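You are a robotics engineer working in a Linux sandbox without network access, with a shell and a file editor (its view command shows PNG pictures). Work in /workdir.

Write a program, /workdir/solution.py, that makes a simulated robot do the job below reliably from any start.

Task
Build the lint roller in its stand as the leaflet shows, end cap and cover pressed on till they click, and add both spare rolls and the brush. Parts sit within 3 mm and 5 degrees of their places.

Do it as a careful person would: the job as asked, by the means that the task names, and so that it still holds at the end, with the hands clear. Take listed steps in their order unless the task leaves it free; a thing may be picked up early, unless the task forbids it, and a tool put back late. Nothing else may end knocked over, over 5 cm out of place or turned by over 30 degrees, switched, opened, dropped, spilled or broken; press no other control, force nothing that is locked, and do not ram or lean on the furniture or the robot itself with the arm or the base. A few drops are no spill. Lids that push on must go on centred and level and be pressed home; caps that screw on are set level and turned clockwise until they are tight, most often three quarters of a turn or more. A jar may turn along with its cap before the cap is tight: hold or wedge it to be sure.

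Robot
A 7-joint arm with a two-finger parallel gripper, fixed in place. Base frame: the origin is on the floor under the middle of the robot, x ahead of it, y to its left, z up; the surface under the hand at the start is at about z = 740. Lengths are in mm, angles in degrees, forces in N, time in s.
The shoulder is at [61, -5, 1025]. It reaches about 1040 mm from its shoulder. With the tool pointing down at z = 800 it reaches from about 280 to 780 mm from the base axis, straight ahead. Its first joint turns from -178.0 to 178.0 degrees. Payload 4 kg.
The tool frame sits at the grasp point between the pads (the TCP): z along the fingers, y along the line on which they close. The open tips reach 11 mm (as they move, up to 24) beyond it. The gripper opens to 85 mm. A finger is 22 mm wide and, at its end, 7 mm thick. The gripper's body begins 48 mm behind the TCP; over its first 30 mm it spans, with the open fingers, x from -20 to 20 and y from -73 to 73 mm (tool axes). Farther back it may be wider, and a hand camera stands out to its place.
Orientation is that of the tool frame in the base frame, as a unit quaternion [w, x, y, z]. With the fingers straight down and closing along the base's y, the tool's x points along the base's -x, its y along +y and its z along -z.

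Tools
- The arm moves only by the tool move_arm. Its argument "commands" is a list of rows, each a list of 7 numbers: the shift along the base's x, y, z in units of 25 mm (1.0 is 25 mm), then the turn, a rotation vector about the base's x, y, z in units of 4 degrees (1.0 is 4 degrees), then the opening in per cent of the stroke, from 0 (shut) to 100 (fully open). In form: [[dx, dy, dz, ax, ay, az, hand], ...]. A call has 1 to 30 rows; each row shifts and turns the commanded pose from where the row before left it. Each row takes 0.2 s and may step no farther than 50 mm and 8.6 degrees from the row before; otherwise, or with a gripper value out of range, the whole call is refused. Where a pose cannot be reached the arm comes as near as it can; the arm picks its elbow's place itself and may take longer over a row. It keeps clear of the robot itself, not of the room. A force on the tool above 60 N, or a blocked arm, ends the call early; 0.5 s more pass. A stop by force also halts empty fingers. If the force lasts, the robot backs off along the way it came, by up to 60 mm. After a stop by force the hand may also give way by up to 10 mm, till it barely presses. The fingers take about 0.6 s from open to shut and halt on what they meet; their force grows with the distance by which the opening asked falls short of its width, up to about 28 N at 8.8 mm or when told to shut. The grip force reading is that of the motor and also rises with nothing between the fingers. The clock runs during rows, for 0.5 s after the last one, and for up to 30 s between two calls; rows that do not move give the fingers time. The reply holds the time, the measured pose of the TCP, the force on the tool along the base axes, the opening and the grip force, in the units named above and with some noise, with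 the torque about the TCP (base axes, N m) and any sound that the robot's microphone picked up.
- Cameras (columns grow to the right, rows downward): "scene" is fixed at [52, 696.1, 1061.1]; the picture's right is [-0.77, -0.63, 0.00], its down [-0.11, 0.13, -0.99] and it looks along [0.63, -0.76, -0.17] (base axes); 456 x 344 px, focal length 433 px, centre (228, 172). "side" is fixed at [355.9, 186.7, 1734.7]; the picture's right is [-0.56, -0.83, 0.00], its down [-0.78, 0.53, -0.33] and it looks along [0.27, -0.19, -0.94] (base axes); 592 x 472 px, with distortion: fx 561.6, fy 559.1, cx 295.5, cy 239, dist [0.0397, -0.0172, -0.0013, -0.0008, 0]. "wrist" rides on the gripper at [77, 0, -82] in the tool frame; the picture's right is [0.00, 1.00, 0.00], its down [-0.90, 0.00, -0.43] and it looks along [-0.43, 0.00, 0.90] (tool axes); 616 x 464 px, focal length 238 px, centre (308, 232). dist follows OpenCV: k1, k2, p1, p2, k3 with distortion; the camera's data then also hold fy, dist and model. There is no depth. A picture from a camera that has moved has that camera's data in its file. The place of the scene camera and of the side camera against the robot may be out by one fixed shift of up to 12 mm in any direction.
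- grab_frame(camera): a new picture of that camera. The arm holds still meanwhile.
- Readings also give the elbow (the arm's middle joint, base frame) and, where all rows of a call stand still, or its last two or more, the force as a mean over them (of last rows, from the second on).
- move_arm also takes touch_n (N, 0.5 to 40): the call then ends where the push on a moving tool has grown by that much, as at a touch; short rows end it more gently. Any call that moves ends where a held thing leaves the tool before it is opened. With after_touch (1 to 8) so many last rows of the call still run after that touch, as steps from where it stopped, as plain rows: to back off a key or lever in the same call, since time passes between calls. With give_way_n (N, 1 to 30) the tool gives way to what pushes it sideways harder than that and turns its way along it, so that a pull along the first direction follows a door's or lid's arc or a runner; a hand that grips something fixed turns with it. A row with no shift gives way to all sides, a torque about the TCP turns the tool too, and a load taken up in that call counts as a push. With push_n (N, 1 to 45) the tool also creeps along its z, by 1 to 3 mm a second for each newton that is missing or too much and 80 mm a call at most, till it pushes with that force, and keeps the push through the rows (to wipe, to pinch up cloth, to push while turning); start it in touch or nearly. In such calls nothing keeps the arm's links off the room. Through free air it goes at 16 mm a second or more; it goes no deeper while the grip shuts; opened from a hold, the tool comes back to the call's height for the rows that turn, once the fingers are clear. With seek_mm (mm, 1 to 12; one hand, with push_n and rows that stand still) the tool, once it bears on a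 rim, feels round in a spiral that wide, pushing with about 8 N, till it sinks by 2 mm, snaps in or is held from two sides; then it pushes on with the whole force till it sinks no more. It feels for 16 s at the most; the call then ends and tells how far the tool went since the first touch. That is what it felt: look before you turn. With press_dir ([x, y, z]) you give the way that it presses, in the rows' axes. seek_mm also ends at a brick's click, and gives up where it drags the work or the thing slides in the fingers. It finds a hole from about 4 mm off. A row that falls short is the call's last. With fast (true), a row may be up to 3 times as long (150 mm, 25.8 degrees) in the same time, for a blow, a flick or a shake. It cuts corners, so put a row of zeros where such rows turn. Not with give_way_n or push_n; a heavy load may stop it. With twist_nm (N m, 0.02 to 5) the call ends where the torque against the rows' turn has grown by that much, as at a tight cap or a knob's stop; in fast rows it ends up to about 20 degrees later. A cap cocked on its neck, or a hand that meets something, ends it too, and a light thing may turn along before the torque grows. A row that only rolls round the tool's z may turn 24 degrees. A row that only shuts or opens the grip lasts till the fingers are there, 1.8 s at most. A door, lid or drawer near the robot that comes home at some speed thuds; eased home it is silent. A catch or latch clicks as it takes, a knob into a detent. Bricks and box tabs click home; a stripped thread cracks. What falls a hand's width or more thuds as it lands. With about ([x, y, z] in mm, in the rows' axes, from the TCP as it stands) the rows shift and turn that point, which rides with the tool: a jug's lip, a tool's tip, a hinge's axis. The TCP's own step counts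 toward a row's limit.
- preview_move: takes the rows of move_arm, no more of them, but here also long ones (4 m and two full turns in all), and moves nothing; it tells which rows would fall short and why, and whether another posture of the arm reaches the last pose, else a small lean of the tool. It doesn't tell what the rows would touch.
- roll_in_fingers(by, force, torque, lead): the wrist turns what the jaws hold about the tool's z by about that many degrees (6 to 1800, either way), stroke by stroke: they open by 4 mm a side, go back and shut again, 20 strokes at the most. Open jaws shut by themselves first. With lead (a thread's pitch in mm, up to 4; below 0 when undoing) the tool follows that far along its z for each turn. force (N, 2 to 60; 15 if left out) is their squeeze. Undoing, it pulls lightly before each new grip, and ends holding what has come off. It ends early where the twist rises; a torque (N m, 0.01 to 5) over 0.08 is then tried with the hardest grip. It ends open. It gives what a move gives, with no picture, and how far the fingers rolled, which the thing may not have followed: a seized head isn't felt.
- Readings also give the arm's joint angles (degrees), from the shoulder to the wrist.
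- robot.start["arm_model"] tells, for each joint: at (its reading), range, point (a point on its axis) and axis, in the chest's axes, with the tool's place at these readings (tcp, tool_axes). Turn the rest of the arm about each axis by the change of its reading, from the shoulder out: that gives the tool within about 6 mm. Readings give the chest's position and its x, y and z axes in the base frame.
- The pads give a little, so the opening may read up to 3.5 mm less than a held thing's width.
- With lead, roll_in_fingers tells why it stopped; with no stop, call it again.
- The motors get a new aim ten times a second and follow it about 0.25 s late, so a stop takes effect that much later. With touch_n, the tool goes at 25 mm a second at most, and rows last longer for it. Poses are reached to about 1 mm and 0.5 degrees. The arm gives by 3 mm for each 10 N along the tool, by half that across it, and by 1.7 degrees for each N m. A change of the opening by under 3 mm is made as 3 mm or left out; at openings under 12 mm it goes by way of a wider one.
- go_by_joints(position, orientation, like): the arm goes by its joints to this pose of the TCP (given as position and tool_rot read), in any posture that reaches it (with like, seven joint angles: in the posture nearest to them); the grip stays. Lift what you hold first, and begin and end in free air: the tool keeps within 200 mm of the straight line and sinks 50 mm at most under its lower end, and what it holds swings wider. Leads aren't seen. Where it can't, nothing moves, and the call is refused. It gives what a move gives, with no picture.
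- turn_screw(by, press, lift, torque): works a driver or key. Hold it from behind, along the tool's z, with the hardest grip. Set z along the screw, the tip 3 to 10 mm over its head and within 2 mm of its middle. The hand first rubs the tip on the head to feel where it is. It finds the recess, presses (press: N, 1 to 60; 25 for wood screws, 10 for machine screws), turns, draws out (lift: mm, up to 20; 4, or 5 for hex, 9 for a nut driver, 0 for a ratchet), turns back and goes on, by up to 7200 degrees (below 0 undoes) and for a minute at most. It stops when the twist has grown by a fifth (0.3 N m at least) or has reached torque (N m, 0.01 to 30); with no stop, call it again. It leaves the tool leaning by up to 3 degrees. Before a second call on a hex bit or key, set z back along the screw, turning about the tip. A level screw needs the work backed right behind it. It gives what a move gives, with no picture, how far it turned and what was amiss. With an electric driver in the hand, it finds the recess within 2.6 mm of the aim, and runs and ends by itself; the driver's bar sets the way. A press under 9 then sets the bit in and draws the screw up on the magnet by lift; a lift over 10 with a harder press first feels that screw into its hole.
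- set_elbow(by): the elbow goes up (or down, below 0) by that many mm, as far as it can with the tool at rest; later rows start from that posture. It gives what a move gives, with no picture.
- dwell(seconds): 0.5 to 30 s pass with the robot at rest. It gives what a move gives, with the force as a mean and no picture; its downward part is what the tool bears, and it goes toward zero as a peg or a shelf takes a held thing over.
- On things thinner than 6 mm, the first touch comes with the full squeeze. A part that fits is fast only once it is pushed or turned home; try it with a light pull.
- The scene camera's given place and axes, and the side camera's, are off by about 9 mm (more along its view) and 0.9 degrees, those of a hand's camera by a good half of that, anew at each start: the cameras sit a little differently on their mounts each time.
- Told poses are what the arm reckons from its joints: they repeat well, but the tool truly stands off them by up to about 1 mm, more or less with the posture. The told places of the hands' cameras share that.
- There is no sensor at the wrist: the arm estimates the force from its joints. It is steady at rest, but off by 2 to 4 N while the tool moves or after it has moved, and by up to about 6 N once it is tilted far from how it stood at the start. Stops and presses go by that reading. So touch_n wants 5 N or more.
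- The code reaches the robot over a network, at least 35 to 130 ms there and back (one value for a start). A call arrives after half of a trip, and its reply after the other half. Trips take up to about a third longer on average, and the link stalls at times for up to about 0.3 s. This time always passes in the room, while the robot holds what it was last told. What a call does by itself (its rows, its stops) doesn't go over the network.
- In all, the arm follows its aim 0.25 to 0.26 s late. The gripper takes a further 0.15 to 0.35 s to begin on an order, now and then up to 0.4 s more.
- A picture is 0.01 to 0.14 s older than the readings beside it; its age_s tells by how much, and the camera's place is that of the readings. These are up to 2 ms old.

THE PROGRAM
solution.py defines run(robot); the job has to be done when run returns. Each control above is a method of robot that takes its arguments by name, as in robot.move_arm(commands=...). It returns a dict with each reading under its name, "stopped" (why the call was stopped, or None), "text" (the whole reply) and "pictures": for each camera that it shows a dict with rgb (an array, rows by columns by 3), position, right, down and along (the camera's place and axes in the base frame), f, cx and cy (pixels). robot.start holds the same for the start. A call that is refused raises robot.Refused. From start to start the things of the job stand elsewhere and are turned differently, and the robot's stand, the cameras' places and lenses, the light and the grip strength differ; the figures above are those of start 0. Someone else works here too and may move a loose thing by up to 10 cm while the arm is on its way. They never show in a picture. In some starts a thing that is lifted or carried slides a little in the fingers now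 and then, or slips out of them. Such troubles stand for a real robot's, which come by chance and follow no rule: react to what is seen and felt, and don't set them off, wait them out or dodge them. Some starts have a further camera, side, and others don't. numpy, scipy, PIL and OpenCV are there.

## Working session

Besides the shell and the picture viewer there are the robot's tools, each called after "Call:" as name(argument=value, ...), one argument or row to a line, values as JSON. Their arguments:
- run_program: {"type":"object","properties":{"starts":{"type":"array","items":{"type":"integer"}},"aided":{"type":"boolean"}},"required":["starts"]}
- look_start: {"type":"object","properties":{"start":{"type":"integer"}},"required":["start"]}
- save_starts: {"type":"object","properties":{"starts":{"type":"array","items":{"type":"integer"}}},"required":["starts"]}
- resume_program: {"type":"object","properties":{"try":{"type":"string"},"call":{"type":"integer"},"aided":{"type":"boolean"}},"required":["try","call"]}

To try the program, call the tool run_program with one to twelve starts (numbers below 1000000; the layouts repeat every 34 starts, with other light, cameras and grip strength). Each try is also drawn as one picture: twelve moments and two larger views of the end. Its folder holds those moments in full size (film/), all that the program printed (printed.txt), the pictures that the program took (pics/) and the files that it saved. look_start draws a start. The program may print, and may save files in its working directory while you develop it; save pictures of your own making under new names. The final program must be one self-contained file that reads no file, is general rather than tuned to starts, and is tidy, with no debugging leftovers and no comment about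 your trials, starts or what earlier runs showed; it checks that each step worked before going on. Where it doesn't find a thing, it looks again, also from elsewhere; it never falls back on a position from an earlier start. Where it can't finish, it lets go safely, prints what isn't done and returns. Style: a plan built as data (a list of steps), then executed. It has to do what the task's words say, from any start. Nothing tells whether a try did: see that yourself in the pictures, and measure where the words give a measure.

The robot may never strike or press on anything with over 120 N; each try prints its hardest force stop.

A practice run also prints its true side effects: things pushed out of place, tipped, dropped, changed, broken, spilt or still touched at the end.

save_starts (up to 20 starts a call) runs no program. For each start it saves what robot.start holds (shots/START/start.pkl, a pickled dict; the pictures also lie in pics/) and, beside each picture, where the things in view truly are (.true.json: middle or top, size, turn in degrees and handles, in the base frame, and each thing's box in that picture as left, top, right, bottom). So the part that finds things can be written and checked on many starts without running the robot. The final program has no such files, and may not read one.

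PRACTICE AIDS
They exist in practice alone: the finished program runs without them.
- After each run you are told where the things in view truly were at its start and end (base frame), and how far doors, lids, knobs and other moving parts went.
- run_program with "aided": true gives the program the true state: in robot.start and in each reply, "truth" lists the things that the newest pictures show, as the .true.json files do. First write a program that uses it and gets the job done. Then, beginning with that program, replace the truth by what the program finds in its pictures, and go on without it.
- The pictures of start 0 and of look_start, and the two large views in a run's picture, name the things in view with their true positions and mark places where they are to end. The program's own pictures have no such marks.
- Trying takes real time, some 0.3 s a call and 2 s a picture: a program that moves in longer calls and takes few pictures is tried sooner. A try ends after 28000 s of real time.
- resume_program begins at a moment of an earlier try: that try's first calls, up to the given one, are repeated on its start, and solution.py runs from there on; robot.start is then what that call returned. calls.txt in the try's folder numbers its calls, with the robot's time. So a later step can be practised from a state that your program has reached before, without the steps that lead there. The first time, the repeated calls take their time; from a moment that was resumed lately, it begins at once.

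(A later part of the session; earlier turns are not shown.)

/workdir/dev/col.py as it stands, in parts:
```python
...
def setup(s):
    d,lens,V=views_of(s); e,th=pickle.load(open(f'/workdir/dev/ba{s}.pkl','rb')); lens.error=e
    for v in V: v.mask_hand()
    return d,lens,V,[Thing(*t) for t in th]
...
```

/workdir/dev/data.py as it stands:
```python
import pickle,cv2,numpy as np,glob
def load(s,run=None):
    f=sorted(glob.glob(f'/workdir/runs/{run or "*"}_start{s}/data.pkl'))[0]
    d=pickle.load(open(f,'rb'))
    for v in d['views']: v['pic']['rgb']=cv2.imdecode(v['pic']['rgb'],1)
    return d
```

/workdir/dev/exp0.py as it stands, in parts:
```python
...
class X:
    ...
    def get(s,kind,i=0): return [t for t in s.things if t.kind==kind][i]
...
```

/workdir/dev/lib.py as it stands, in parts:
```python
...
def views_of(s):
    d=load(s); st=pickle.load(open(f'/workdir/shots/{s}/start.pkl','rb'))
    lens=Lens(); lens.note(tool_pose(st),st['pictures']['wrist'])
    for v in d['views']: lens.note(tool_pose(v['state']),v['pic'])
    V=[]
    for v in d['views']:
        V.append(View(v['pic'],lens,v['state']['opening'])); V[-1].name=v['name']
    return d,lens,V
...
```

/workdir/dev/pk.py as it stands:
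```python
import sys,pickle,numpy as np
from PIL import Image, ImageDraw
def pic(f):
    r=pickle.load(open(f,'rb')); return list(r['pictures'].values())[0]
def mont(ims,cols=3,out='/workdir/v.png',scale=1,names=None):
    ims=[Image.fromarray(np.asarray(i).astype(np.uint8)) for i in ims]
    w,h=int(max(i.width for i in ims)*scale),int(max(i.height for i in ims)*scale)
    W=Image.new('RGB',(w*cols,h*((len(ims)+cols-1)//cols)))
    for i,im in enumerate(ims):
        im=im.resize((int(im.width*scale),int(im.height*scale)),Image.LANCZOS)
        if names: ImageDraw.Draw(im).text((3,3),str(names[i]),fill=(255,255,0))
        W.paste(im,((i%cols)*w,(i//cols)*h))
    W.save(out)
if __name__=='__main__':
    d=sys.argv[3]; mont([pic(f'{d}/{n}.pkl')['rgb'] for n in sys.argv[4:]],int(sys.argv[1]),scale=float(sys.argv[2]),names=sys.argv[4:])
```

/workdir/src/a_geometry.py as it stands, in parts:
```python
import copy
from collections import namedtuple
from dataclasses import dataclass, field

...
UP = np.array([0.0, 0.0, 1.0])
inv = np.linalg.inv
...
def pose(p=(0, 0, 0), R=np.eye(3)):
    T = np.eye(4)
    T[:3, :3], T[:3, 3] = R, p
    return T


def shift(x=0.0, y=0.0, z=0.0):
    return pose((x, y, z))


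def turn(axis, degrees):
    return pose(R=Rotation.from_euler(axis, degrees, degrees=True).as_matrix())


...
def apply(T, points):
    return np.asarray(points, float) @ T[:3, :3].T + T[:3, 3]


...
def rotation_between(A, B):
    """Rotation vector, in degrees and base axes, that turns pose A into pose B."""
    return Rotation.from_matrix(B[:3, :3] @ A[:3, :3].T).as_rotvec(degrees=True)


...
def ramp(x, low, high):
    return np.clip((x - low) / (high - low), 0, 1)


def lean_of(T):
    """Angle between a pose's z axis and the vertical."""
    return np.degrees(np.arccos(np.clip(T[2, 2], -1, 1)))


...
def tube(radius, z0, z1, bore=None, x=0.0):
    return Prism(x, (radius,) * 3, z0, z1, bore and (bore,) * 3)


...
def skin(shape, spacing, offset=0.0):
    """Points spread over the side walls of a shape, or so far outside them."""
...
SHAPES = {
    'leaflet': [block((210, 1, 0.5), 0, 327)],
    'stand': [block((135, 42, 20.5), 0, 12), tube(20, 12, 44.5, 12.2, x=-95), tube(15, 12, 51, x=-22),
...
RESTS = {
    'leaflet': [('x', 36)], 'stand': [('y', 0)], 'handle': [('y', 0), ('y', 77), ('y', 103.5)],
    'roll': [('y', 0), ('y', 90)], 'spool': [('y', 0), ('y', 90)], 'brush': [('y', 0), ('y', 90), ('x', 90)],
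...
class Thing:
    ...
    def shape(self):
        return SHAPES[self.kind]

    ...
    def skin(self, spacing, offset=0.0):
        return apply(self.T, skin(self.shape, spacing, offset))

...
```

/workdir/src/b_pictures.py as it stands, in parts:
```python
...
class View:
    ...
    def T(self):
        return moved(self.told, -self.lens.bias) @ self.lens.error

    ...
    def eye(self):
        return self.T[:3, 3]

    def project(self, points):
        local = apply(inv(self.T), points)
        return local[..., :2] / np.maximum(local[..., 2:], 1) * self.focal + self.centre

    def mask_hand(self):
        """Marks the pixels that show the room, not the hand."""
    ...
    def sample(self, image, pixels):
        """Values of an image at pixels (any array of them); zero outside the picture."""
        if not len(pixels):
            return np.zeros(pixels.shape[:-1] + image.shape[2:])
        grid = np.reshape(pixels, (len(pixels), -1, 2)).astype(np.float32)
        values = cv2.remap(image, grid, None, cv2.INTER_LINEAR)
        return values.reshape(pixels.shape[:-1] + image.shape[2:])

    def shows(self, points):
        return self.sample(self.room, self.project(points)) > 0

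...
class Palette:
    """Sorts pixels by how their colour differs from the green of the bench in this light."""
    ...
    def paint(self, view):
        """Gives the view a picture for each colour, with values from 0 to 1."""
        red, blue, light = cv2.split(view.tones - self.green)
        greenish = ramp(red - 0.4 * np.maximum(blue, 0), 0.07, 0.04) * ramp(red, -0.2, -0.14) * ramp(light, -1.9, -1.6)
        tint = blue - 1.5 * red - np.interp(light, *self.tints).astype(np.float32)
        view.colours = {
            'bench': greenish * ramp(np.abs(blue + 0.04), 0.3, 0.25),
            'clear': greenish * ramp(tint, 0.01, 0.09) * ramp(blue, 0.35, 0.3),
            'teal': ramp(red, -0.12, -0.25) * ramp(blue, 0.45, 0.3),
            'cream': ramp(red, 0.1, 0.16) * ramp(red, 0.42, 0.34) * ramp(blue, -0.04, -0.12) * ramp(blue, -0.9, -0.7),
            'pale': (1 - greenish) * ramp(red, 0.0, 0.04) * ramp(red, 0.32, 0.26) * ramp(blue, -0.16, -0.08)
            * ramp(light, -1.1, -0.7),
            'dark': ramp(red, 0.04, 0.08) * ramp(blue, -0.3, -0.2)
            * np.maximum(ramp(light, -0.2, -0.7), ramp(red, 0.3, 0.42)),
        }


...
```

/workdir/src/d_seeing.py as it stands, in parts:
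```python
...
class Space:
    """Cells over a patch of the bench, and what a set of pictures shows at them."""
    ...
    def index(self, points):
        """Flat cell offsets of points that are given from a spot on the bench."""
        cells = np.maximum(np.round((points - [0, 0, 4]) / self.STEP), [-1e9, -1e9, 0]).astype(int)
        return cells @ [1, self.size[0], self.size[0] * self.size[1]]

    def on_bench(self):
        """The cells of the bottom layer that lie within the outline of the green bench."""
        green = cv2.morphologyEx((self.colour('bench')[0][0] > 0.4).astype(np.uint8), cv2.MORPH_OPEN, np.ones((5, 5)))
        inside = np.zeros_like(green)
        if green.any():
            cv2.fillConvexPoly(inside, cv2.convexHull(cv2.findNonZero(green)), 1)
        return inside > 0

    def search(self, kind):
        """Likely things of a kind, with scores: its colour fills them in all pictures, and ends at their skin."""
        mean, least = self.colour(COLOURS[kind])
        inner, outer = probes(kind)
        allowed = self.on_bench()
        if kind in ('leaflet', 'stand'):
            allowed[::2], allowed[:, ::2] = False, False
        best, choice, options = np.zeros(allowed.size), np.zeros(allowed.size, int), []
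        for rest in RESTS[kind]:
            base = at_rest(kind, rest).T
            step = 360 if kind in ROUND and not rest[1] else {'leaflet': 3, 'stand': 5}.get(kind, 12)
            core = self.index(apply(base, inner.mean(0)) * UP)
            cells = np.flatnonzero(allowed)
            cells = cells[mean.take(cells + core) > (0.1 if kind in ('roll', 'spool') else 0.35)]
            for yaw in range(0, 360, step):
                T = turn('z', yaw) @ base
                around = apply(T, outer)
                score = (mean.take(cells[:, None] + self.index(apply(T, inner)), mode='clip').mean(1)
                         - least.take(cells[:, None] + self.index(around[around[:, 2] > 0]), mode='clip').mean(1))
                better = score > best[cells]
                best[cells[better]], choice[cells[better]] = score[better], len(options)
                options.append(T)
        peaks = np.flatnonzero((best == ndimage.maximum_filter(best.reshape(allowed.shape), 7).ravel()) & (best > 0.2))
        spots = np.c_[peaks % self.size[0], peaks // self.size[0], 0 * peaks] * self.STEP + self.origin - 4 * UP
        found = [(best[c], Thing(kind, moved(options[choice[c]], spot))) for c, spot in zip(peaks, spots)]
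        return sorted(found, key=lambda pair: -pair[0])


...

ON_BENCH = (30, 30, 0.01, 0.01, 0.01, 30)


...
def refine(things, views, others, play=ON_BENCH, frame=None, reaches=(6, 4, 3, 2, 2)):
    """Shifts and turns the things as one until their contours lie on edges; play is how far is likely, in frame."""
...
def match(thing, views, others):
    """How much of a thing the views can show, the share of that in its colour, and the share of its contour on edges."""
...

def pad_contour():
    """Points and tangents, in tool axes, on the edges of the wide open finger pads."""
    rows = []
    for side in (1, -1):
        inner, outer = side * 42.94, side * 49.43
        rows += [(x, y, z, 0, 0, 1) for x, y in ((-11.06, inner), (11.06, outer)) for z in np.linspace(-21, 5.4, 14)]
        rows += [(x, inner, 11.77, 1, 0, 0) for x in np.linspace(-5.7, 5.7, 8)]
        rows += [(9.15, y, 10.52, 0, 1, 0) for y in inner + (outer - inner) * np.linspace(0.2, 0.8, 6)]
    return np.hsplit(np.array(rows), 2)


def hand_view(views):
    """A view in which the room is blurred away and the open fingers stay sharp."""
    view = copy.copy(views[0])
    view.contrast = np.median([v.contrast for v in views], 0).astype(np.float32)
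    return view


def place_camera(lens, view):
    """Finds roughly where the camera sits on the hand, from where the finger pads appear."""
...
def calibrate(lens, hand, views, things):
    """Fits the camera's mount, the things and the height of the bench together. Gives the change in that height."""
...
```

View /workdir/v.png

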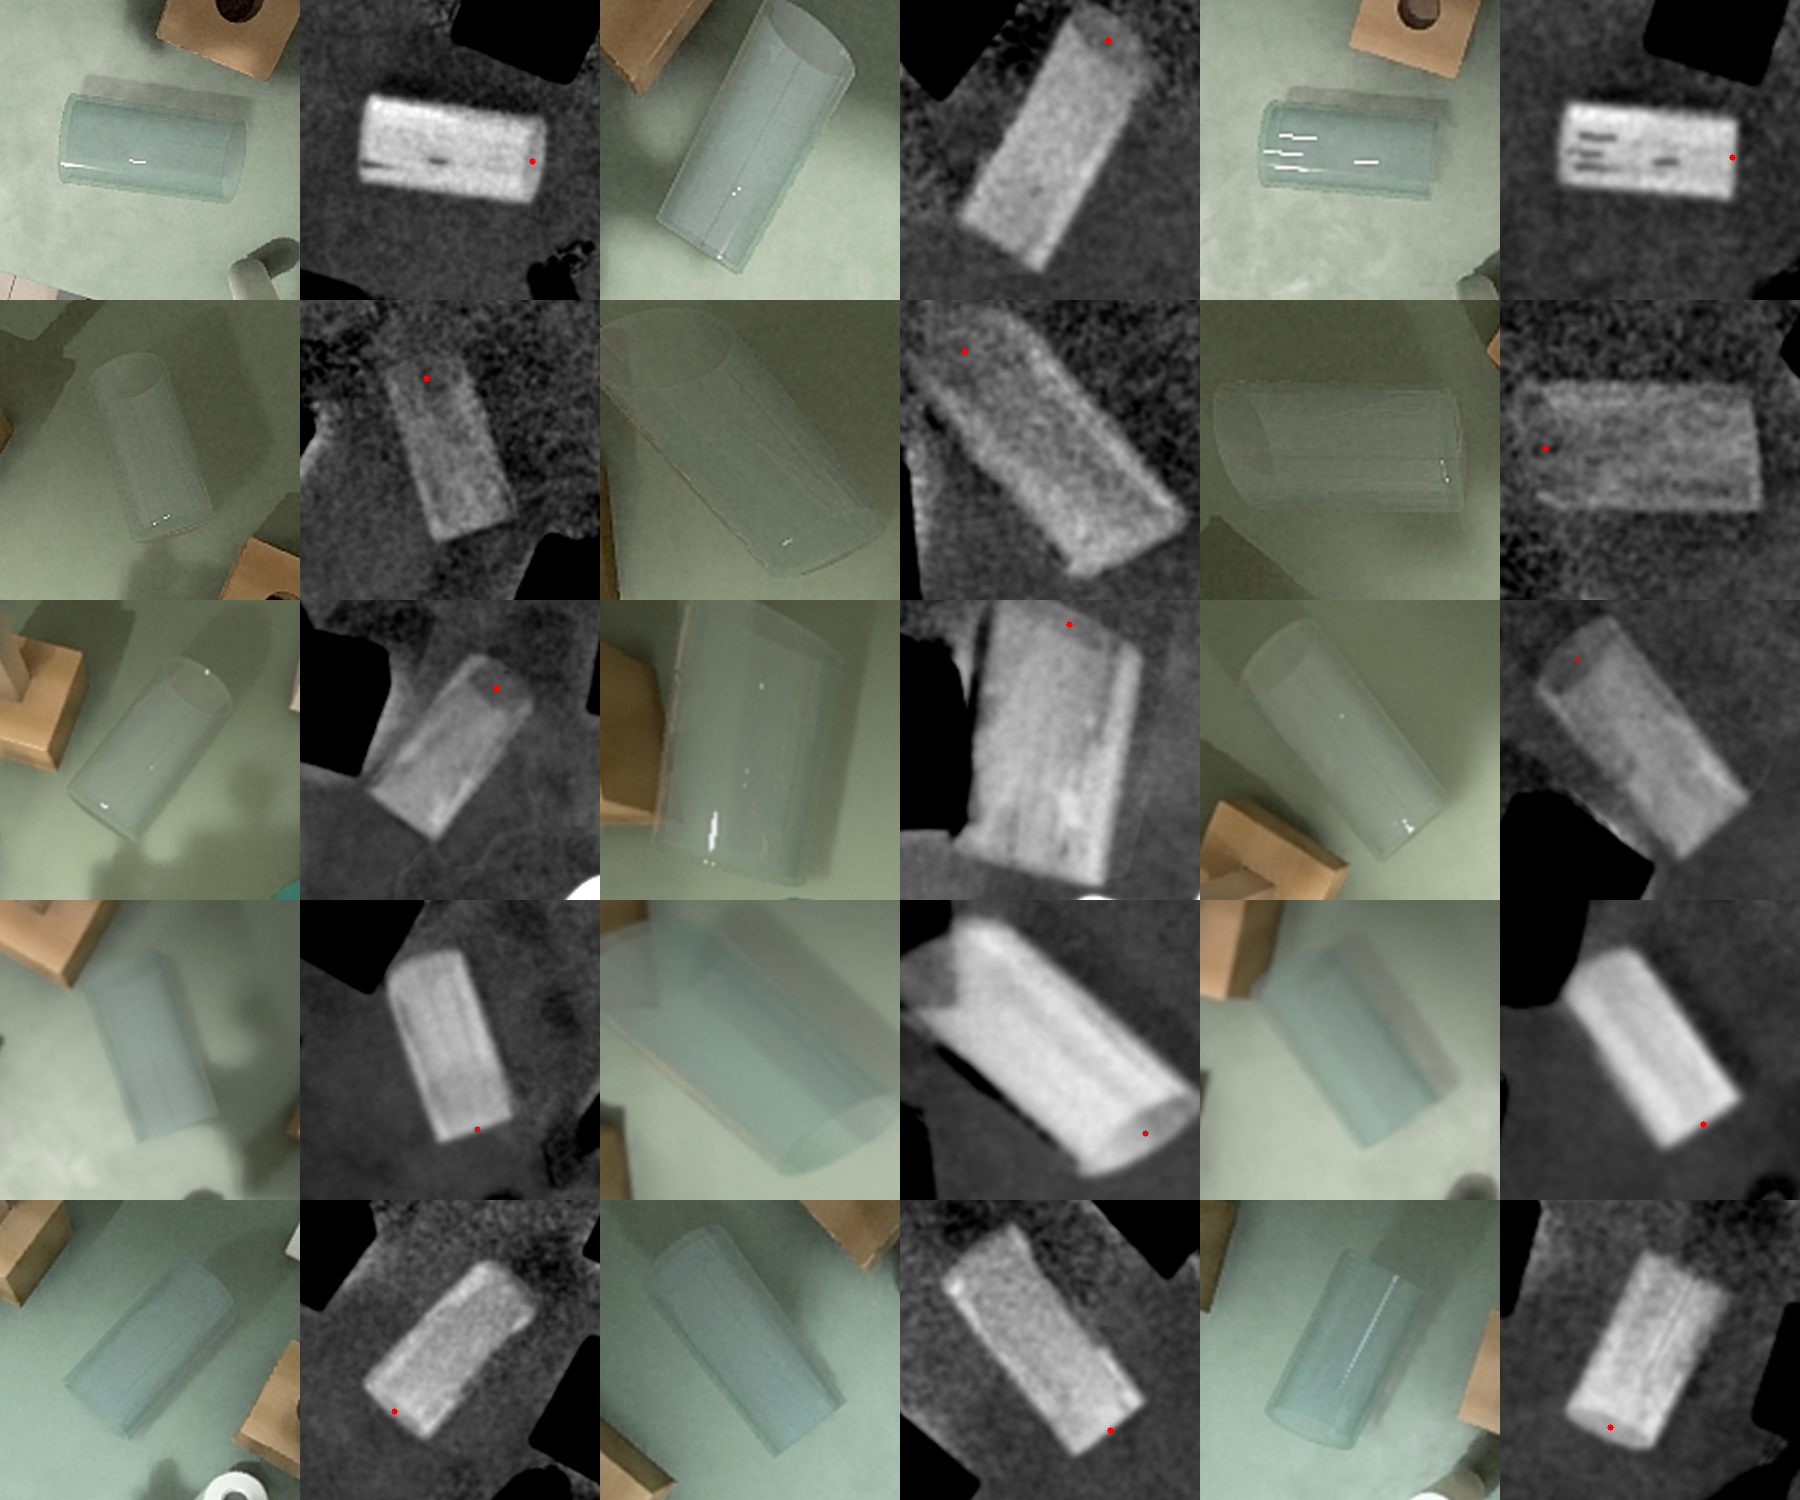

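```bash
cd /workdir; python3 - <<'E'
s=open('src/b_pictures.py').read()
s=s.replace("""        tint = blue - 1.5 * red - np.interp(light, *self.tints).astype(np.float32)
""","""        view.tint = blue - 1.5 * red - np.interp(light, *self.tints).astype(np.float32)
""").replace("ramp(tint, 0.01, 0.09)","ramp(view.tint, 0.01, 0.08)")
open('src/b_pictures.py','w').write(s)
s=open('src/d_seeing.py').read()
s=s.replace("    def search(self, kind):","    def search(self, kind, known):")
s=s.replace("""        allowed = self.on_bench()
""","""        allowed = self.on_bench() & ~self.footprints(known)
""")
s=s.replace("""    def search(self, kind, known):""","""    def footprints(self, things):
        image = np.zeros(self.size[1::-1], np.uint8)
        for thing in things:
            cells = (apply(thing.T, skin(thing.shape[:1], 10)) - self.origin) / self.STEP
            cv2.fillConvexPoly(image, cv2.convexHull(cells[:, :2].round().astype(np.int32)), 1)
        return image > 0

    def search(self, kind, known):""")
s=s.replace('''def pad_contour():''','''def open_end_first(cover, views):
    """Evidence that a cover is the right way round: through its open end one sees a single wall, so less tint."""
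    disc, evidence = skin([tube(r, 0, 0) for r in (6, 12, 18)], 5), 0.0
    for view in views:
        for sign, z in ((1, 0), (-1, cover.length)):
            ray = apply(inv(cover.T), view.eye) - z * UP
            slant = min(abs(ray[2]) / np.hypot(*ray[:2]), 0.9)
            end, body = (view.project(apply(cover.T, disc + (z + sign * d) * UP)) for d in (0, 50 * slant + 5))
            usable = view.sample(view.colours['bench'], end) * view.sample(view.colours['bench'], body)
            usable *= view.sample(view.room, end) * view.sample(view.room, body)
            step = np.clip(view.sample(view.tint, body) - view.sample(view.tint, end), -0.08, 0.08)
            evidence += sign * (usable * step).mean() * slant * (300 / np.linalg.norm(ray)) ** 2
    return evidence


def flipped(thing):
    """The same thing end over end."""
    return Thing(thing.kind, thing.T @ shift(z=thing.length) @ turn('y', 180))


def best_views(thing, views, count=6):
    points = thing.skin(25)
    return sorted(views, key=lambda view: -view.shows(points).mean() / np.linalg.norm(view.eye - thing.middle))[:count]


def find(space, kind, known, count=1):
    """Up to count things of a kind that rest on the bench apart from the known ones."""
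    rated = []
    guesses = ((score, guess) for score, guess in space.search(kind, known) if not any(map(guess.overlaps, known)))
    for score, guess in itertools.islice(guesses, count + 4):
        views = best_views(guess, space.views)
        others = {'stand': [turn('z', 180)], 'cover': [shift(z=z) for z in (-9, 9) if lean_of(guess.T) > 45]}
        for change in [np.eye(4), *others.get(kind, [])]:
            thing = Thing(kind, guess.T @ change)
            refine([thing], views, known)
            seen, colour, edges = match(thing, views, known)
            if seen > 1 and score + edges > LEAST_RATING.get(kind, 1.2):
                rated.append((score + edges, thing))
    found = []
    for _, thing in sorted(rated, key=lambda pair: -pair[0]):
        if len(found) < count and not any(map(thing.overlaps, found)):
            found.append(flipped(thing) if kind == 'cover' and open_end_first(thing, space.views) < 0 else thing)
    return found


def pad_contour():''')
s=s.replace("ON_BENCH = (30, 30, 0.01, 0.01, 0.01, 30)","ON_BENCH = (30, 30, 0.01, 0.01, 0.01, 30)\nLEAST_RATING = dict(cover=0.75, leaflet=1.0)")
open('src/d_seeing.py','w').write(s)
s=open('src/a_geometry.py').read()
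s=s.replace("import copy\n","import copy\nimport itertools\n")
open('src/a_geometry.py','w').write(s)
E
cd dev; cat > t.py <<'E'
from lib import *
for s in map(int,sys.argv[1:]):
    d,lens,V=views_of(s); V=[v for v in V[1:10]]; e,th=pickle.load(open(f'ba{s}.pkl','rb')); th=[Thing(*t) for t in th]
    t0=time.time(); hv=hand_view([v for v in V if v.opening>84]); place_camera(lens,hv)
    for v in V: v.mask_hand()
    pal=Palette(V)
    for v in V: pal.paint(v)
    sp=Space(V,(150,-600),(1100,1000),740)
    marks=[t for _,t in sp.search('roll',[])[:3]+sp.search('handle',[])[:1]]
    t1=time.time(); rise=calibrate(lens,hv,V,marks); t2=time.time()
    print(s,'cam',lens.error[:3,3]-e[:3,3],rotation_between(e,lens.error),'rise %.1f'%rise,end=' ')
    sp=Space(V,(150,-600),(1100,1000),740+rise); known=[]
    for k in ['leaflet','stand','handle','roll','brush','cap','spool','cover']:
        if k in('spool','cover'): print('[',*['%.2f(%d)'%(sc,min(np.linalg.norm(o.middle-t.middle) for o in th if o.kind==k)) for sc,t in sp.search(k,known)[:3]],']',end='')
        f=find(sp,k,known,3 if k=='roll' else 1); known+=f
        if not f: print('NO',k,end=' ')
        for t in f:
            m=match(t,best_views(t,V),known)
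            if k=='leaflet':
                t2=Thing(k,t.T); refine([t2],V,known,play=(30,30,.01,10,.01,30),frame=pose(t.T[:3,3],turn('z',np.degrees(np.arctan2(t.T[1,0],t.T[0,0])))[:3,:3])); print('leaf %.2f lean %.1f'%(m.edges,lean_of(t2.T)),end=' '); continue
            dd=min([np.linalg.norm(o.T[:3,3]-t.T[:3,3]) for o in th if o.kind==k]+[999]); print('%s %.2f(%.1f)'%(k[:3],m.edges,dd),end=' ')
            if k=='cover': print('ev %.3f'%open_end_first(t,V),end=' ')
    print('%.1fs'%(time.time()-t0))
E
python3 t.py 0 1 2 3 4 5 6 7 8 9 10 11
```

```text
0 cam [-0.4  -1.19  0.46] [-0.16  0.04  0.  ] rise 0.7 leaf 0.60 lean 33.5 sta 0.78(0.4) han 0.79(0.5) rol 0.88(0.4) rol 0.87(0.4) rol 0.89(0.4) bru 0.82(0.6) cap 0.86(0.4) [ 0.96(0) 0.70(137) 0.67(421) ]spo 0.86(0.5) [ 0.72(2) 0.23(357) 0.22(396) ]cov 0.67(0.6) ev 0.073 8.1s
1 cam [ 0.42  0.02 -0.59] [ 0.02 -0.05 -0.01] rise -0.1 leaf 0.45 lean 32.3 sta 0.83(0.3) han 0.91(0.3) rol 0.95(0.3) rol 0.95(0.3) rol 0.92(0.4) bru 0.81(0.3) cap 0.96(0.4) [ 0.99(2) 0.70(371) 0.67(556) ]spo 0.96(0.3) [ 0.72(2) 0.21(251) 0.20(280) ]cov 0.67(0.5) ev 0.016 7.8s
2 cam [ 0.09 -0.53 -0.73] [-0.09 -0.03  0.  ] rise -0.3 leaf 0.61 lean 33.0 sta 0.86(0.7) han 0.92(0.7) rol 0.95(0.7) rol 0.97(0.7) rol 0.97(0.7) bru 0.88(0.7) cap 0.98(0.7) [ 0.68(211) 0.67(374) 0.67(590) ]NO spool [ 0.49(1) 0.42(595) 0.42(579) ]cov 0.71(0.5) ev 0.063 7.8s
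3 cam [ 0.41 -0.04  0.56] [-0.02 -0.01  0.01] rise -0.6 leaf 0.60 lean 32.4 sta 0.85(0.7) han 0.90(0.7) rol 0.93(0.8) rol 0.94(0.7) rol 0.95(0.7) bru 0.74(0.7) cap 0.94(0.7) [ 0.71(425) 0.71(435) 0.70(130) ]NO spool [ 0.68(1) 0.33(244) 0.33(182) ]cov 0.61(0.8) ev 0.033 8.9s
4 cam [ 0.05 -0.3  -0.27] [-0.01 -0.03 -0.01] rise -0.3 leaf 0.43 lean 31.8 sta 0.77(0.3) han 0.82(0.3) rol 0.92(0.3) rol 0.90(0.3) rol 0.86(0.4) bru 0.71(0.5) cap 0.94(0.2) [ 0.98(3) 0.69(229) 0.68(524) ]spo 0.88(0.3) [ 0.75(0) 0.22(317) 0.21(280) ]cov 0.69(0.2) ev 0.006 8.2s
5 cam [-0.01  0.38 -0.12] [ 0.04 -0.01  0.01] rise -0.1 leaf 0.69 lean 27.9 sta 0.83(0.3) han 0.92(0.3) rol 0.97(0.3) rol 0.97(0.3) rol 0.91(0.3) bru 0.75(0.4) cap 0.91(0.3) [ 0.92(1) 0.69(323) 0.67(383) ]spo 0.89(0.3) [ 0.83(3) 0.20(451) 0.20(431) ]cov 0.69(0.3) ev 0.032 8.1s
6 cam [-0.35 -0.2   1.21] [0.06 0.05 0.02] rise -0.7 leaf 0.49 lean 33.0 sta 0.71(1.4) han 0.75(1.3) rol 0.88(1.3) rol 0.85(1.3) rol 0.86(1.4) bru 0.61(1.8) cap 0.91(1.4) [ 0.76(2) 0.69(299) 0.67(366) ]spo 0.85(1.4) [ 0.81(1) ]cov 0.55(1.4) ev 0.019 7.5s
7 cam [ 0.18 -0.47  0.01] [-0.09 -0.01  0.  ] rise -0.3 leaf 0.54 lean 32.0 sta 0.85(0.2) han 0.92(0.2) rol 0.93(0.3) rol 0.97(0.2) rol 0.87(0.3) bru 0.80(0.2) cap 0.92(0.3) [ 0.97(2) 0.70(524) 0.67(297) ]spo 0.93(0.2) [ 0.67(3) 0.24(261) 0.23(285) ]cov 0.71(0.4) ev 0.012 8.3s
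8 cam [-0.51  1.14  0.46] [0.13 0.02 0.01] rise -0.3 leaf 0.49 lean 32.3 sta 0.86(0.8) han 0.92(0.8) rol 0.97(0.9) rol 0.92(0.8) rol 0.94(0.9) bru 0.84(1.0) cap 0.95(0.8) [ 0.73(2) 0.70(460) 0.63(502) ]spo 0.86(0.8) [ 0.57(4) 0.21(240) ]cov 0.75(1.0) ev 0.057 7.3s
9 cam [-0.19  0.34 -0.26] [ 0.04 -0.   -0.03] rise 0.5 leaf 0.57 lean 32.0 sta 0.82(0.3) han 0.84(0.3) rol 0.94(0.2) rol 0.94(0.3) rol 0.94(0.3) bru 0.85(0.2) cap 0.95(0.1) [ 0.99(2) 0.69(427) 0.68(446) ]spo 0.93(0.2) [ 0.75(2) 0.27(247) 0.26(274) ]cov 0.71(0.1) ev 0.044 7.6s
10 cam [0.17 0.12 0.04] [ 0.02 -0.03 -0.01] rise -0.1 leaf 0.60 lean 27.7 sta 0.82(0.3) han 0.89(0.1) rol 0.95(0.1) rol 0.91(0.1) rol 0.96(0.1) bru 0.76(0.2) cap 0.95(0.2) [ 0.93(2) 0.65(312) 0.64(233) ]spo 0.89(0.2) [ 0.72(1) 0.28(227) 0.28(235) ]cov 0.62(0.2) ev 0.037 8.4s
11 cam [-0.02  0.69 -0.24] [ 0.08  0.01 -0.01] rise 0.2 leaf 0.51 lean 32.9 sta 0.81(0.4) han 0.89(0.4) rol 0.95(0.4) rol 0.94(0.4) rol 0.93(0.4) bru 0.80(0.4) cap 0.93(0.6) [ 0.98(2) 0.71(481) 0.69(483) ]spo 0.92(0.4) [ 0.72(2) 0.23(281) 0.23(254) ]cov 0.72(0.4) ev 0.011 8.1s
```

```bash
cd /workdir/dev; cat > t2.py <<'E'
from col import *
ims=[]
for s in map(int,sys.argv[1:]):
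    d,lens,V,th=setup(s); V=V[1:10]; pal=Palette(V)
    for v in V: pal.paint(v)
    sp=Space(V,(150,-600),(1100,1000),740); lf=find(sp,'leaflet',[])[0]
    for i in range(4): refine([lf],V,[],play=(30,30,.01,10,.01,30),frame=pose(lf.T[:3,3],turn('z',np.degrees(np.arctan2(lf.T[1,0],lf.T[0,0])))[:3,:3]),reaches=(12,8,6,4,3))
    print('lean',lean_of(lf.T),match(lf,V,[]))
    cv=[t for t in th if t.kind=='spool'][0]
    W=sorted([v for v in V if v.shows(cv.skin(15)).mean()>.9],key=lambda v:np.linalg.norm(v.eye-cv.middle))
    for v in W[:3]:
        c=v.project(cv.middle); r=int(50*238/np.linalg.norm(v.eye-cv.middle)*1.2)
        red,blue,light=cv2.split(v.tones-pal.green)
        M=np.float32([[110/r,0,110-c[0]*110/r],[0,110/r,110-c[1]*110/r]])
        a=cv2.warpAffine((255*(v.rgb/255.)**.7).astype(np.uint8),M,(220,220),flags=cv2.INTER_CUBIC)
        b=cv2.warpAffine(np.dstack([(red*1500+80).clip(0,255)]*3).astype(np.uint8),M,(220,220),flags=cv2.INTER_CUBIC)
        top=v.sample(v.tones-pal.green.astype(np.float32),v.project(apply(cv.T,skin([tube(10.5,81,81)],3)))); print(s,np.median(top,0),end=' ')
        ims+=[a,b]
    print()
mont(ims,6)
E
python3 t2.py 2 3 6 8
```

```text
lean 29.358620510174863 Match(seen=3.2884615384615383, colour=np.float32(0.9357458), edges=np.float32(0.9596603))
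2 [0.14 0.18 1.17] 2 [0.1  0.18 1.21] 2 [0.1  0.18 1.22] 
lean 27.982006566458 Match(seen=2.9583333333333335, colour=np.float32(0.9244705), edges=np.float32(0.772563))
3 [0.11 0.2  0.95] 3 [0.09 0.21 1.  ] 3 [0.11 0.21 0.94] 
lean 28.617575219456548 Match(seen=3.2628205128205128, colour=np.float32(0.9460448), edges=np.float32(0.7629011))
6 [0.11 0.19 1.19] 6 [0.15 0.16 1.13] 6 [0.13 0.16 1.16] 
lean 28.929855060807256 Match(seen=3.948717948717949, colour=np.float32(0.9190267), edges=np.float32(0.7631803))
8 [0.18 0.01 0.03] 8 [0.15 0.17 1.11] 
```

View /workdir/v.png

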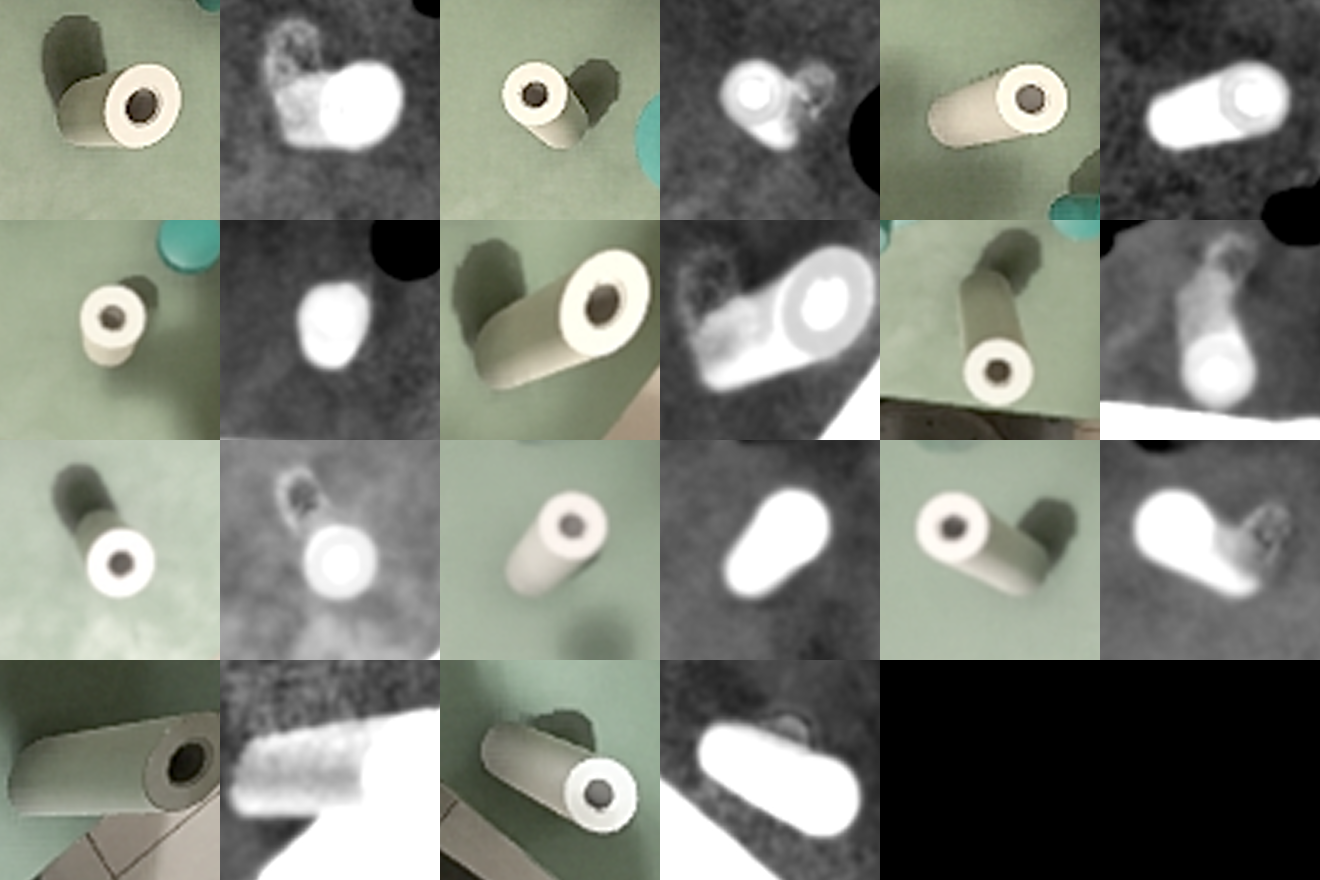

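```bash
cd /workdir; python3 - <<'E'
s=open('src/b_pictures.py').read()
old=s[s.index("        view.colours = {"):s.index("            'teal'")]
s=s.replace(old,"""        greenish *= 1 - ramp(red, 0.05, 0.08) * ramp(light, 0.6, 0.8)
        view.colours = {
            'bench': greenish * ramp(np.abs(blue + 0.04), 0.3, 0.25),
            'clear': greenish * ramp(view.tint, 0.01, 0.08) * ramp(blue, 0.35, 0.3),
""")
old=s[s.index("            'pale'"):s.index("            'dark'")]
s=s.replace(old,"""            'pale': ramp(red, 0.03, 0.08) * ramp(red, 0.32, 0.26) * ramp(blue, -0.16, -0.08) * ramp(light, -1.1, -0.7),
""")
open('src/b_pictures.py','w').write(s)
s=open('src/a_geometry.py').read()
s=s.replace("0, 327)]","0, 303)]").replace("('x', 36)","('x', 29)")
open('src/a_geometry.py','w').write(s)
s=open('src/d_seeing.py').read()
s=s.replace("""                score = (mean.take(cells[:, None] + self.index(apply(T, inner)), mode='clip').mean(1)
                         - least.take(cells[:, None] + self.index(around[around[:, 2] > 0]), mode='clip').mean(1))
""","""                filled = mean.take(cells[:, None] + self.index(apply(T, inner)), mode='clip').mean(1)
                spilt = least.take(cells[:, None] + self.index(around[around[:, 2] > 0]), mode='clip').mean(1)
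                score = filled * (1 - spilt) ** 2
""")
open('src/d_seeing.py','w').write(s)
E
cd dev; python3 t.py 0 1 2 3 4 5 6 7 8 9 10 11 | cut -d']' -f3-
```

```text
 rise 0.7 leaf 0.74 lean 28.5 sta 0.78(0.4) han 0.79(0.5) rol 0.88(0.4) rol 0.87(0.4) rol 0.89(0.4) bru 0.82(0.6) cap 0.86(0.4) [ 0.97(0) 0.71(137) 0.63(401) ]spo 0.86(0.5) [ 0.63(2) 0.24(366) 0.23(396) ]cov 0.66(0.6) ev 0.070 8.5s
 rise -0.1 leaf 0.79 lean 28.1 sta 0.83(0.3) han 0.91(0.3) rol 0.95(0.3) rol 0.95(0.3) rol 0.92(0.4) bru 0.81(0.3) cap 0.96(0.4) [ 0.99(2) 0.68(374) 0.67(556) ]spo 0.96(0.3) [ 0.61(5) 0.23(251) 0.22(276) ]cov 0.66(0.5) ev 0.016 8.6s
 rise -0.3 leaf 0.85 lean 28.9 sta 0.86(0.7) han 0.92(0.7) rol 0.95(0.7) rol 0.97(0.7) rol 0.97(0.7) bru 0.88(0.7) cap 0.97(0.7) [ 0.91(2) 0.67(211) 0.67(370) ]spo 0.97(0.7) [ 0.49(1) 0.42(579) 0.42(595) ]cov 0.71(0.5) ev 0.063 8.3s
 rise -0.6 leaf 0.79 lean 29.0 sta 0.85(0.7) han 0.90(0.7) rol 0.93(0.8) rol 0.94(0.7) rol 0.95(0.7) bru 0.74(0.7) cap 0.94(0.7) [ 0.98(3) 0.70(130) 0.70(174) ]spo 0.90(0.6) [ 0.63(1) 0.35(244) 0.34(227) ]cov 0.61(0.8) ev 0.033 8.8s
 rise -0.3 leaf 0.49 lean 28.4 sta 0.77(0.3) han 0.82(0.3) rol 0.92(0.3) rol 0.86(0.4) rol 0.90(0.3) bru 0.71(0.5) cap 0.94(0.2) [ 0.83(2) 0.70(232) 0.68(524) ]spo 0.88(0.3) [ 0.63(0) 0.37(47) 0.24(317) ]cov 0.69(0.2) ev 0.007 8.7s
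 rise -0.1 leaf 0.76 lean 28.0 sta 0.83(0.3) han 0.92(0.3) rol 0.97(0.3) rol 0.97(0.3) rol 0.91(0.3) bru 0.75(0.4) cap 0.91(0.3) [ 0.87(1) 0.67(331) 0.66(377) ]spo 0.89(0.3) [ 0.76(3) 0.24(451) 0.22(464) ]cov 0.69(0.3) ev 0.033 8.6s
 rise -0.7 leaf 0.79 lean 28.9 sta 0.71(1.4) han 0.75(1.3) rol 0.85(1.3) rol 0.88(1.3) rol 0.86(1.4) bru 0.61(1.8) cap 0.91(1.4) [ 0.86(3) 0.68(299) 0.67(366) ]spo 0.85(1.4) [ 0.74(1) 0.21(223) ]cov 0.55(1.4) ev 0.019 7.6s
 rise -0.3 leaf 0.88 lean 29.6 sta 0.85(0.2) han 0.92(0.2) rol 0.93(0.3) rol 0.97(0.2) rol 0.87(0.3) bru 0.80(0.2) cap 0.92(0.3) [ 0.98(1) 0.69(297) 0.68(316) ]spo 0.93(0.2) [ 0.53(3) 0.27(261) 0.26(285) ]cov 0.71(0.4) ev 0.011 7.7s
 rise -0.3 leaf 0.76 lean 29.3 sta 0.86(0.8) han 0.92(0.8) rol 0.97(0.9) rol 0.94(0.9) rol 0.92(0.8) bru 0.84(1.0) cap 0.95(0.8) [ 0.70(460) 0.63(490) 0.63(500) ]NO spool [ 0.56(4) 0.21(240) 0.20(244) ]cov 0.75(1.0) ev 0.057 6.9s
 rise 0.5 leaf 0.74 lean 27.5 sta 0.82(0.3) han 0.84(0.3) rol 0.95(0.2) rol 0.94(0.3) rol 0.94(0.3) bru 0.85(0.2) cap 0.95(0.1) [ 0.94(2) 0.68(415) 0.63(452) ]spo 0.93(0.2) [ 0.70(2) 0.28(248) 0.28(319) ]cov 0.71(0.1) ev 0.043 8.4s
 rise -0.1 leaf 0.87 lean 28.5 sta 0.82(0.3) han 0.89(0.1) rol 0.95(0.1) rol 0.91(0.1) rol 0.96(0.1) bru 0.77(0.2) cap 0.95(0.2) [ 0.78(1) 0.64(313) 0.61(396) ]spo 0.89(0.2) [ 0.66(3) 0.30(267) 0.30(247) ]cov 0.62(0.2) ev 0.037 8.0s
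 rise 0.2 leaf 0.82 lean 28.3 sta 0.81(0.4) han 0.89(0.4) rol 0.95(0.4) rol 0.94(0.4) rol 0.93(0.4) bru 0.80(0.4) cap 0.93(0.6) [ 0.95(2) 0.69(480) 0.69(461) ]spo 0.92(0.4) [ 0.60(2) 0.26(281) 0.25(249) ]cov 0.72(0.4) ev 0.013 7.9s
```

```bash
cd /workdir; python3 - <<'E'
import pickle,json,glob
st=pickle.load(open('shots/0/start.pkl','rb')); print(st['arm_model']['range']); print({k:(v if k not in('pictures','text','arm_model') else '..') for k,v in st.items()})
seen={}
for f in glob.glob('shots/*/pics/*.true.json')+glob.glob('shots/*/*.true.json'):
    d=json.load(open(f)); d=d if isinstance(d,list) else d.get('things',d)
    for t in d: seen.setdefault(t['name'],[]).append(t)
for k,v in seen.items(): print(k,len(v),v[0].get('centre'),v[0].get('size'))
E
ls runs/013_start6; cat runs/013_start6/calls.txt | head -30
```

```text
[[-175.0, 175.0], [-126.0, 126.0], [-175.0, 175.0], [2.0, 145.0], [-175.0, 175.0], [-117.0, 117.0], [-175.0, 175.0]]
{'stopped': None, 'text': '..', 'clock': 0.0, 'position': [424.4, -178.0, 1061.3], 'tool_rot': [0.001, 0.0, 1.0, 0.0], 'wrist_force': [0.0, 0.0, 0.0], 'moment': [0.0, 0.0, 0.0], 'opening': 85.1, 'grip_force': 0.1, 'joint angles': [11.6, 16.7, 51.0, 89.5, -13.2, 80.1, -139.6], 'elbow': [184.0, 17.9, 1426.0], 'chest position': [-0.2, -0.1, 1024.7], 'chest axes': [[1.0, 0.0004, 0.0], [-0.0004, 1.0, 0.0], [0.0, 0.0, 1.0]], 'pictures': '..', 'arm_model': '..'}
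roller stand 120 [708.0, -211.0, 767.0] [270.0, 84.0, 54.0]
roller handle 120 [651.0, 92.0, 825.0] [56.0, 56.0, 170.0]
spool 120 [565.0, 31.0, 781.0] [30.0, 30.0, 82.0]
sticky roll 360 [530.0, -126.0, 780.0] [46.0, 46.0, 80.0]
clothes brush 120 [601.0, -238.0, 795.0] [20.0, 44.0, 110.0]
end cap 120 [626.0, -12.0, 748.0] [38.0, 38.0, 16.0]
roller cover 120 [738.0, 201.0, 767.0] [55.0, 55.0, 106.0]
handle block 63 [740.0, 150.0, 755.0] [70.0, 70.0, 30.0]
sock peg 129 [577.0, 403.0, 779.0] [20.0, 18.0, 66.0]
airer post 18 [750.0, 395.0, 847.0] [18.0, 18.0, 202.0]
peg block 12 [555.0, 405.0, 758.0] [144.0, 96.0, 36.0]
leaflet 24 [894.0, 48.0, 873.0] [420.0, 193.0, 265.0]
post block 3 [700.0, 445.0, 760.0] [70.0, 70.0, 40.0]
calls.txt
film
film.png
log.txt
pics
printed.txt
solution.py
1 0.1 s grab_frame
2 1.3 s move_arm
3 9.6 s go_by_joints
4 9.7 s grab_frame
5 11.4 s go_by_joints
6 12.8 s move_arm
7 12.9 s grab_frame
8 22.1 s move_arm
9 22.2 s grab_frame
10 24.1 s move_arm
11 24.2 s grab_frame
12 25.2 s move_arm
13 25.3 s grab_frame
14 26.6 s move_arm
15 26.7 s grab_frame
16 28.1 s move_arm
17 29.7 s move_arm
18 29.8 s grab_frame
19 31.0 s go_by_joints
20 31.8 s move_arm
21 31.9 s grab_frame
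22 41.1 s move_arm
23 41.2 s grab_frame
24 43.3 s move_arm
25 43.4 s grab_frame
26 44.4 s move_arm
27 44.5 s grab_frame
28 46.7 s move_arm
29 46.8 s grab_frame
30 48.2 s move_arm
```

```bash
cd /workdir; df -h . | tail -1; du -sh runs; ls runs/013_start6/pics | head; cat runs/013_start6/pics/001*.json; cat runs/013_start6/printed.txt | head -20; head -c 1500 runs/013_start6/log.txt; grep -h -o "stopped.*" runs/0{08,09,10,11,12}_start0/printed.txt | sort | uniq -c | head; grep -h "seek\|snap" runs/012_start0/printed.txt | head -8
```

```text
/dev/vda        252G  2.2G   79G   3% /
648M	runs
000_scene.json
000_scene.png
000_side.json
000_side.png
000_wrist.json
000_wrist.png
001_scene.json
001_scene.png
005_wrist.json
005_wrist.png
{"position": [5.7, 627.3, 1066.3], "right": [-0.7212, -0.6928, 0.0], "down": [-0.1407, 0.1465, -0.9791], "along": [0.6783, -0.7061, -0.2031], "f": 434.8, "cx": 228.0, "cy": 172.0, "age_s": 0.022}   go t 26.6 stopped in row 4: the held thing left the tool; the commanded pose is now the measured one None op 0.0 [552.6 264.7 915.3]
0 29.7 [([0, 0, -26], 0), ([0, 0, -26], 0), ([1, 0, -134], 0)] ([554.0, 265.0, 781.0], 0)
   go t 46.7 stopped in row 8: the held thing left the tool; the commanded pose is now the measured one thud op 0.0 [ 553.7  264.6 1046.2]
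  MOVED roller cover [654.0, 341.0, 767.0] [666.0, 333.0, 767.0] 46.7
  MOVED roller cover [666.0, 333.0, 767.0] [680.0, 322.0, 767.0] 49.8
1 49.8 [([0, 0, -26], 0), ([0, 0, -26], 0), ([75, -13, -289], 89)] ([629.0, 252.0, 755.0], 90)
lost {'name': 'spool', 'centre': [629.0, 252.0, 755.0], 'size': [30.0, 30.0, 82.0], 'yaw': -92.0, 'tilt': 90, 'foot_top_z': [733.0, 776.0]}
      1 stopped in row 10: the force on the tool changed by as much   
      1 stopped in row 10: the force on the tool changed by as much  ['stops so far: 1, the hardest at 76 N'] ['stops so far']
      1 stopped in row 11: the force on the tool changed by as much   
      1 stopped in row 11: the force on the tool changed by as much as was asked; the commanded pose now lies on the row's line, as far along as the tool got {'stopped in row 11': "the force on the tool changed by as much as was asked; the commanded pose now lies on the row's line, as far along as the tool got"} ["stopped in row 11: the force on the tool changed by as much as was asked; the commanded pose now lies on the row's line, as far along as the tool got"]
      1 stopped in row 12: the force on the tool changed by as much   
      1 stopped in row 16: the force on the tool changed by as much   
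      1 stopped in row 20: the force on the tool changed by as much as was asked; the commanded pose now lies on the row's line, as far along as the tool got {'stopped in row 20': "the force on the tool changed by as much as was asked; the commanded pose now lies on the row's line, as far along as the tool got"} ["stopped in row 20: the force on the tool changed by as much as was asked; the commanded pose now lies on the row's line, as far along as the tool got"]
      1 stopped in row 23: the force on the tool changed by as much   
      1 stopped in row 29: the force on the tool changed by as much   
      1 stopped in row 2: the arm was blocked (hand on something out  
seek p [703.5 -37.5 855.7] d [15.8 -8.1 -8.2] [ 7.2 -4.1  3.9] F [-2.6, 1.8, 0.2] M [-0.31, -0.12, -0.21] op 41.3 11.8 stopped in row 3: it sank and bears again, or is held from t ['the tool went since the first touch: [-3.5, -3.3, -7.6]'] ['the tool went since the first touch']
seek p [ 704.2 -150.4  850. ] d [ -3.5   0.5 -23.8] [-2.1 -0.2 -0.2] F [-2.3, 0.7, 1.1] M [0.05, -0.1, 0.03] op 14.1 28.1 stopped in row 3: it sank and bears again, or is held from t ['the tool went since the first touch: [-3.7, 0.1, -23.8]'] ['the tool went since the first touch']
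```

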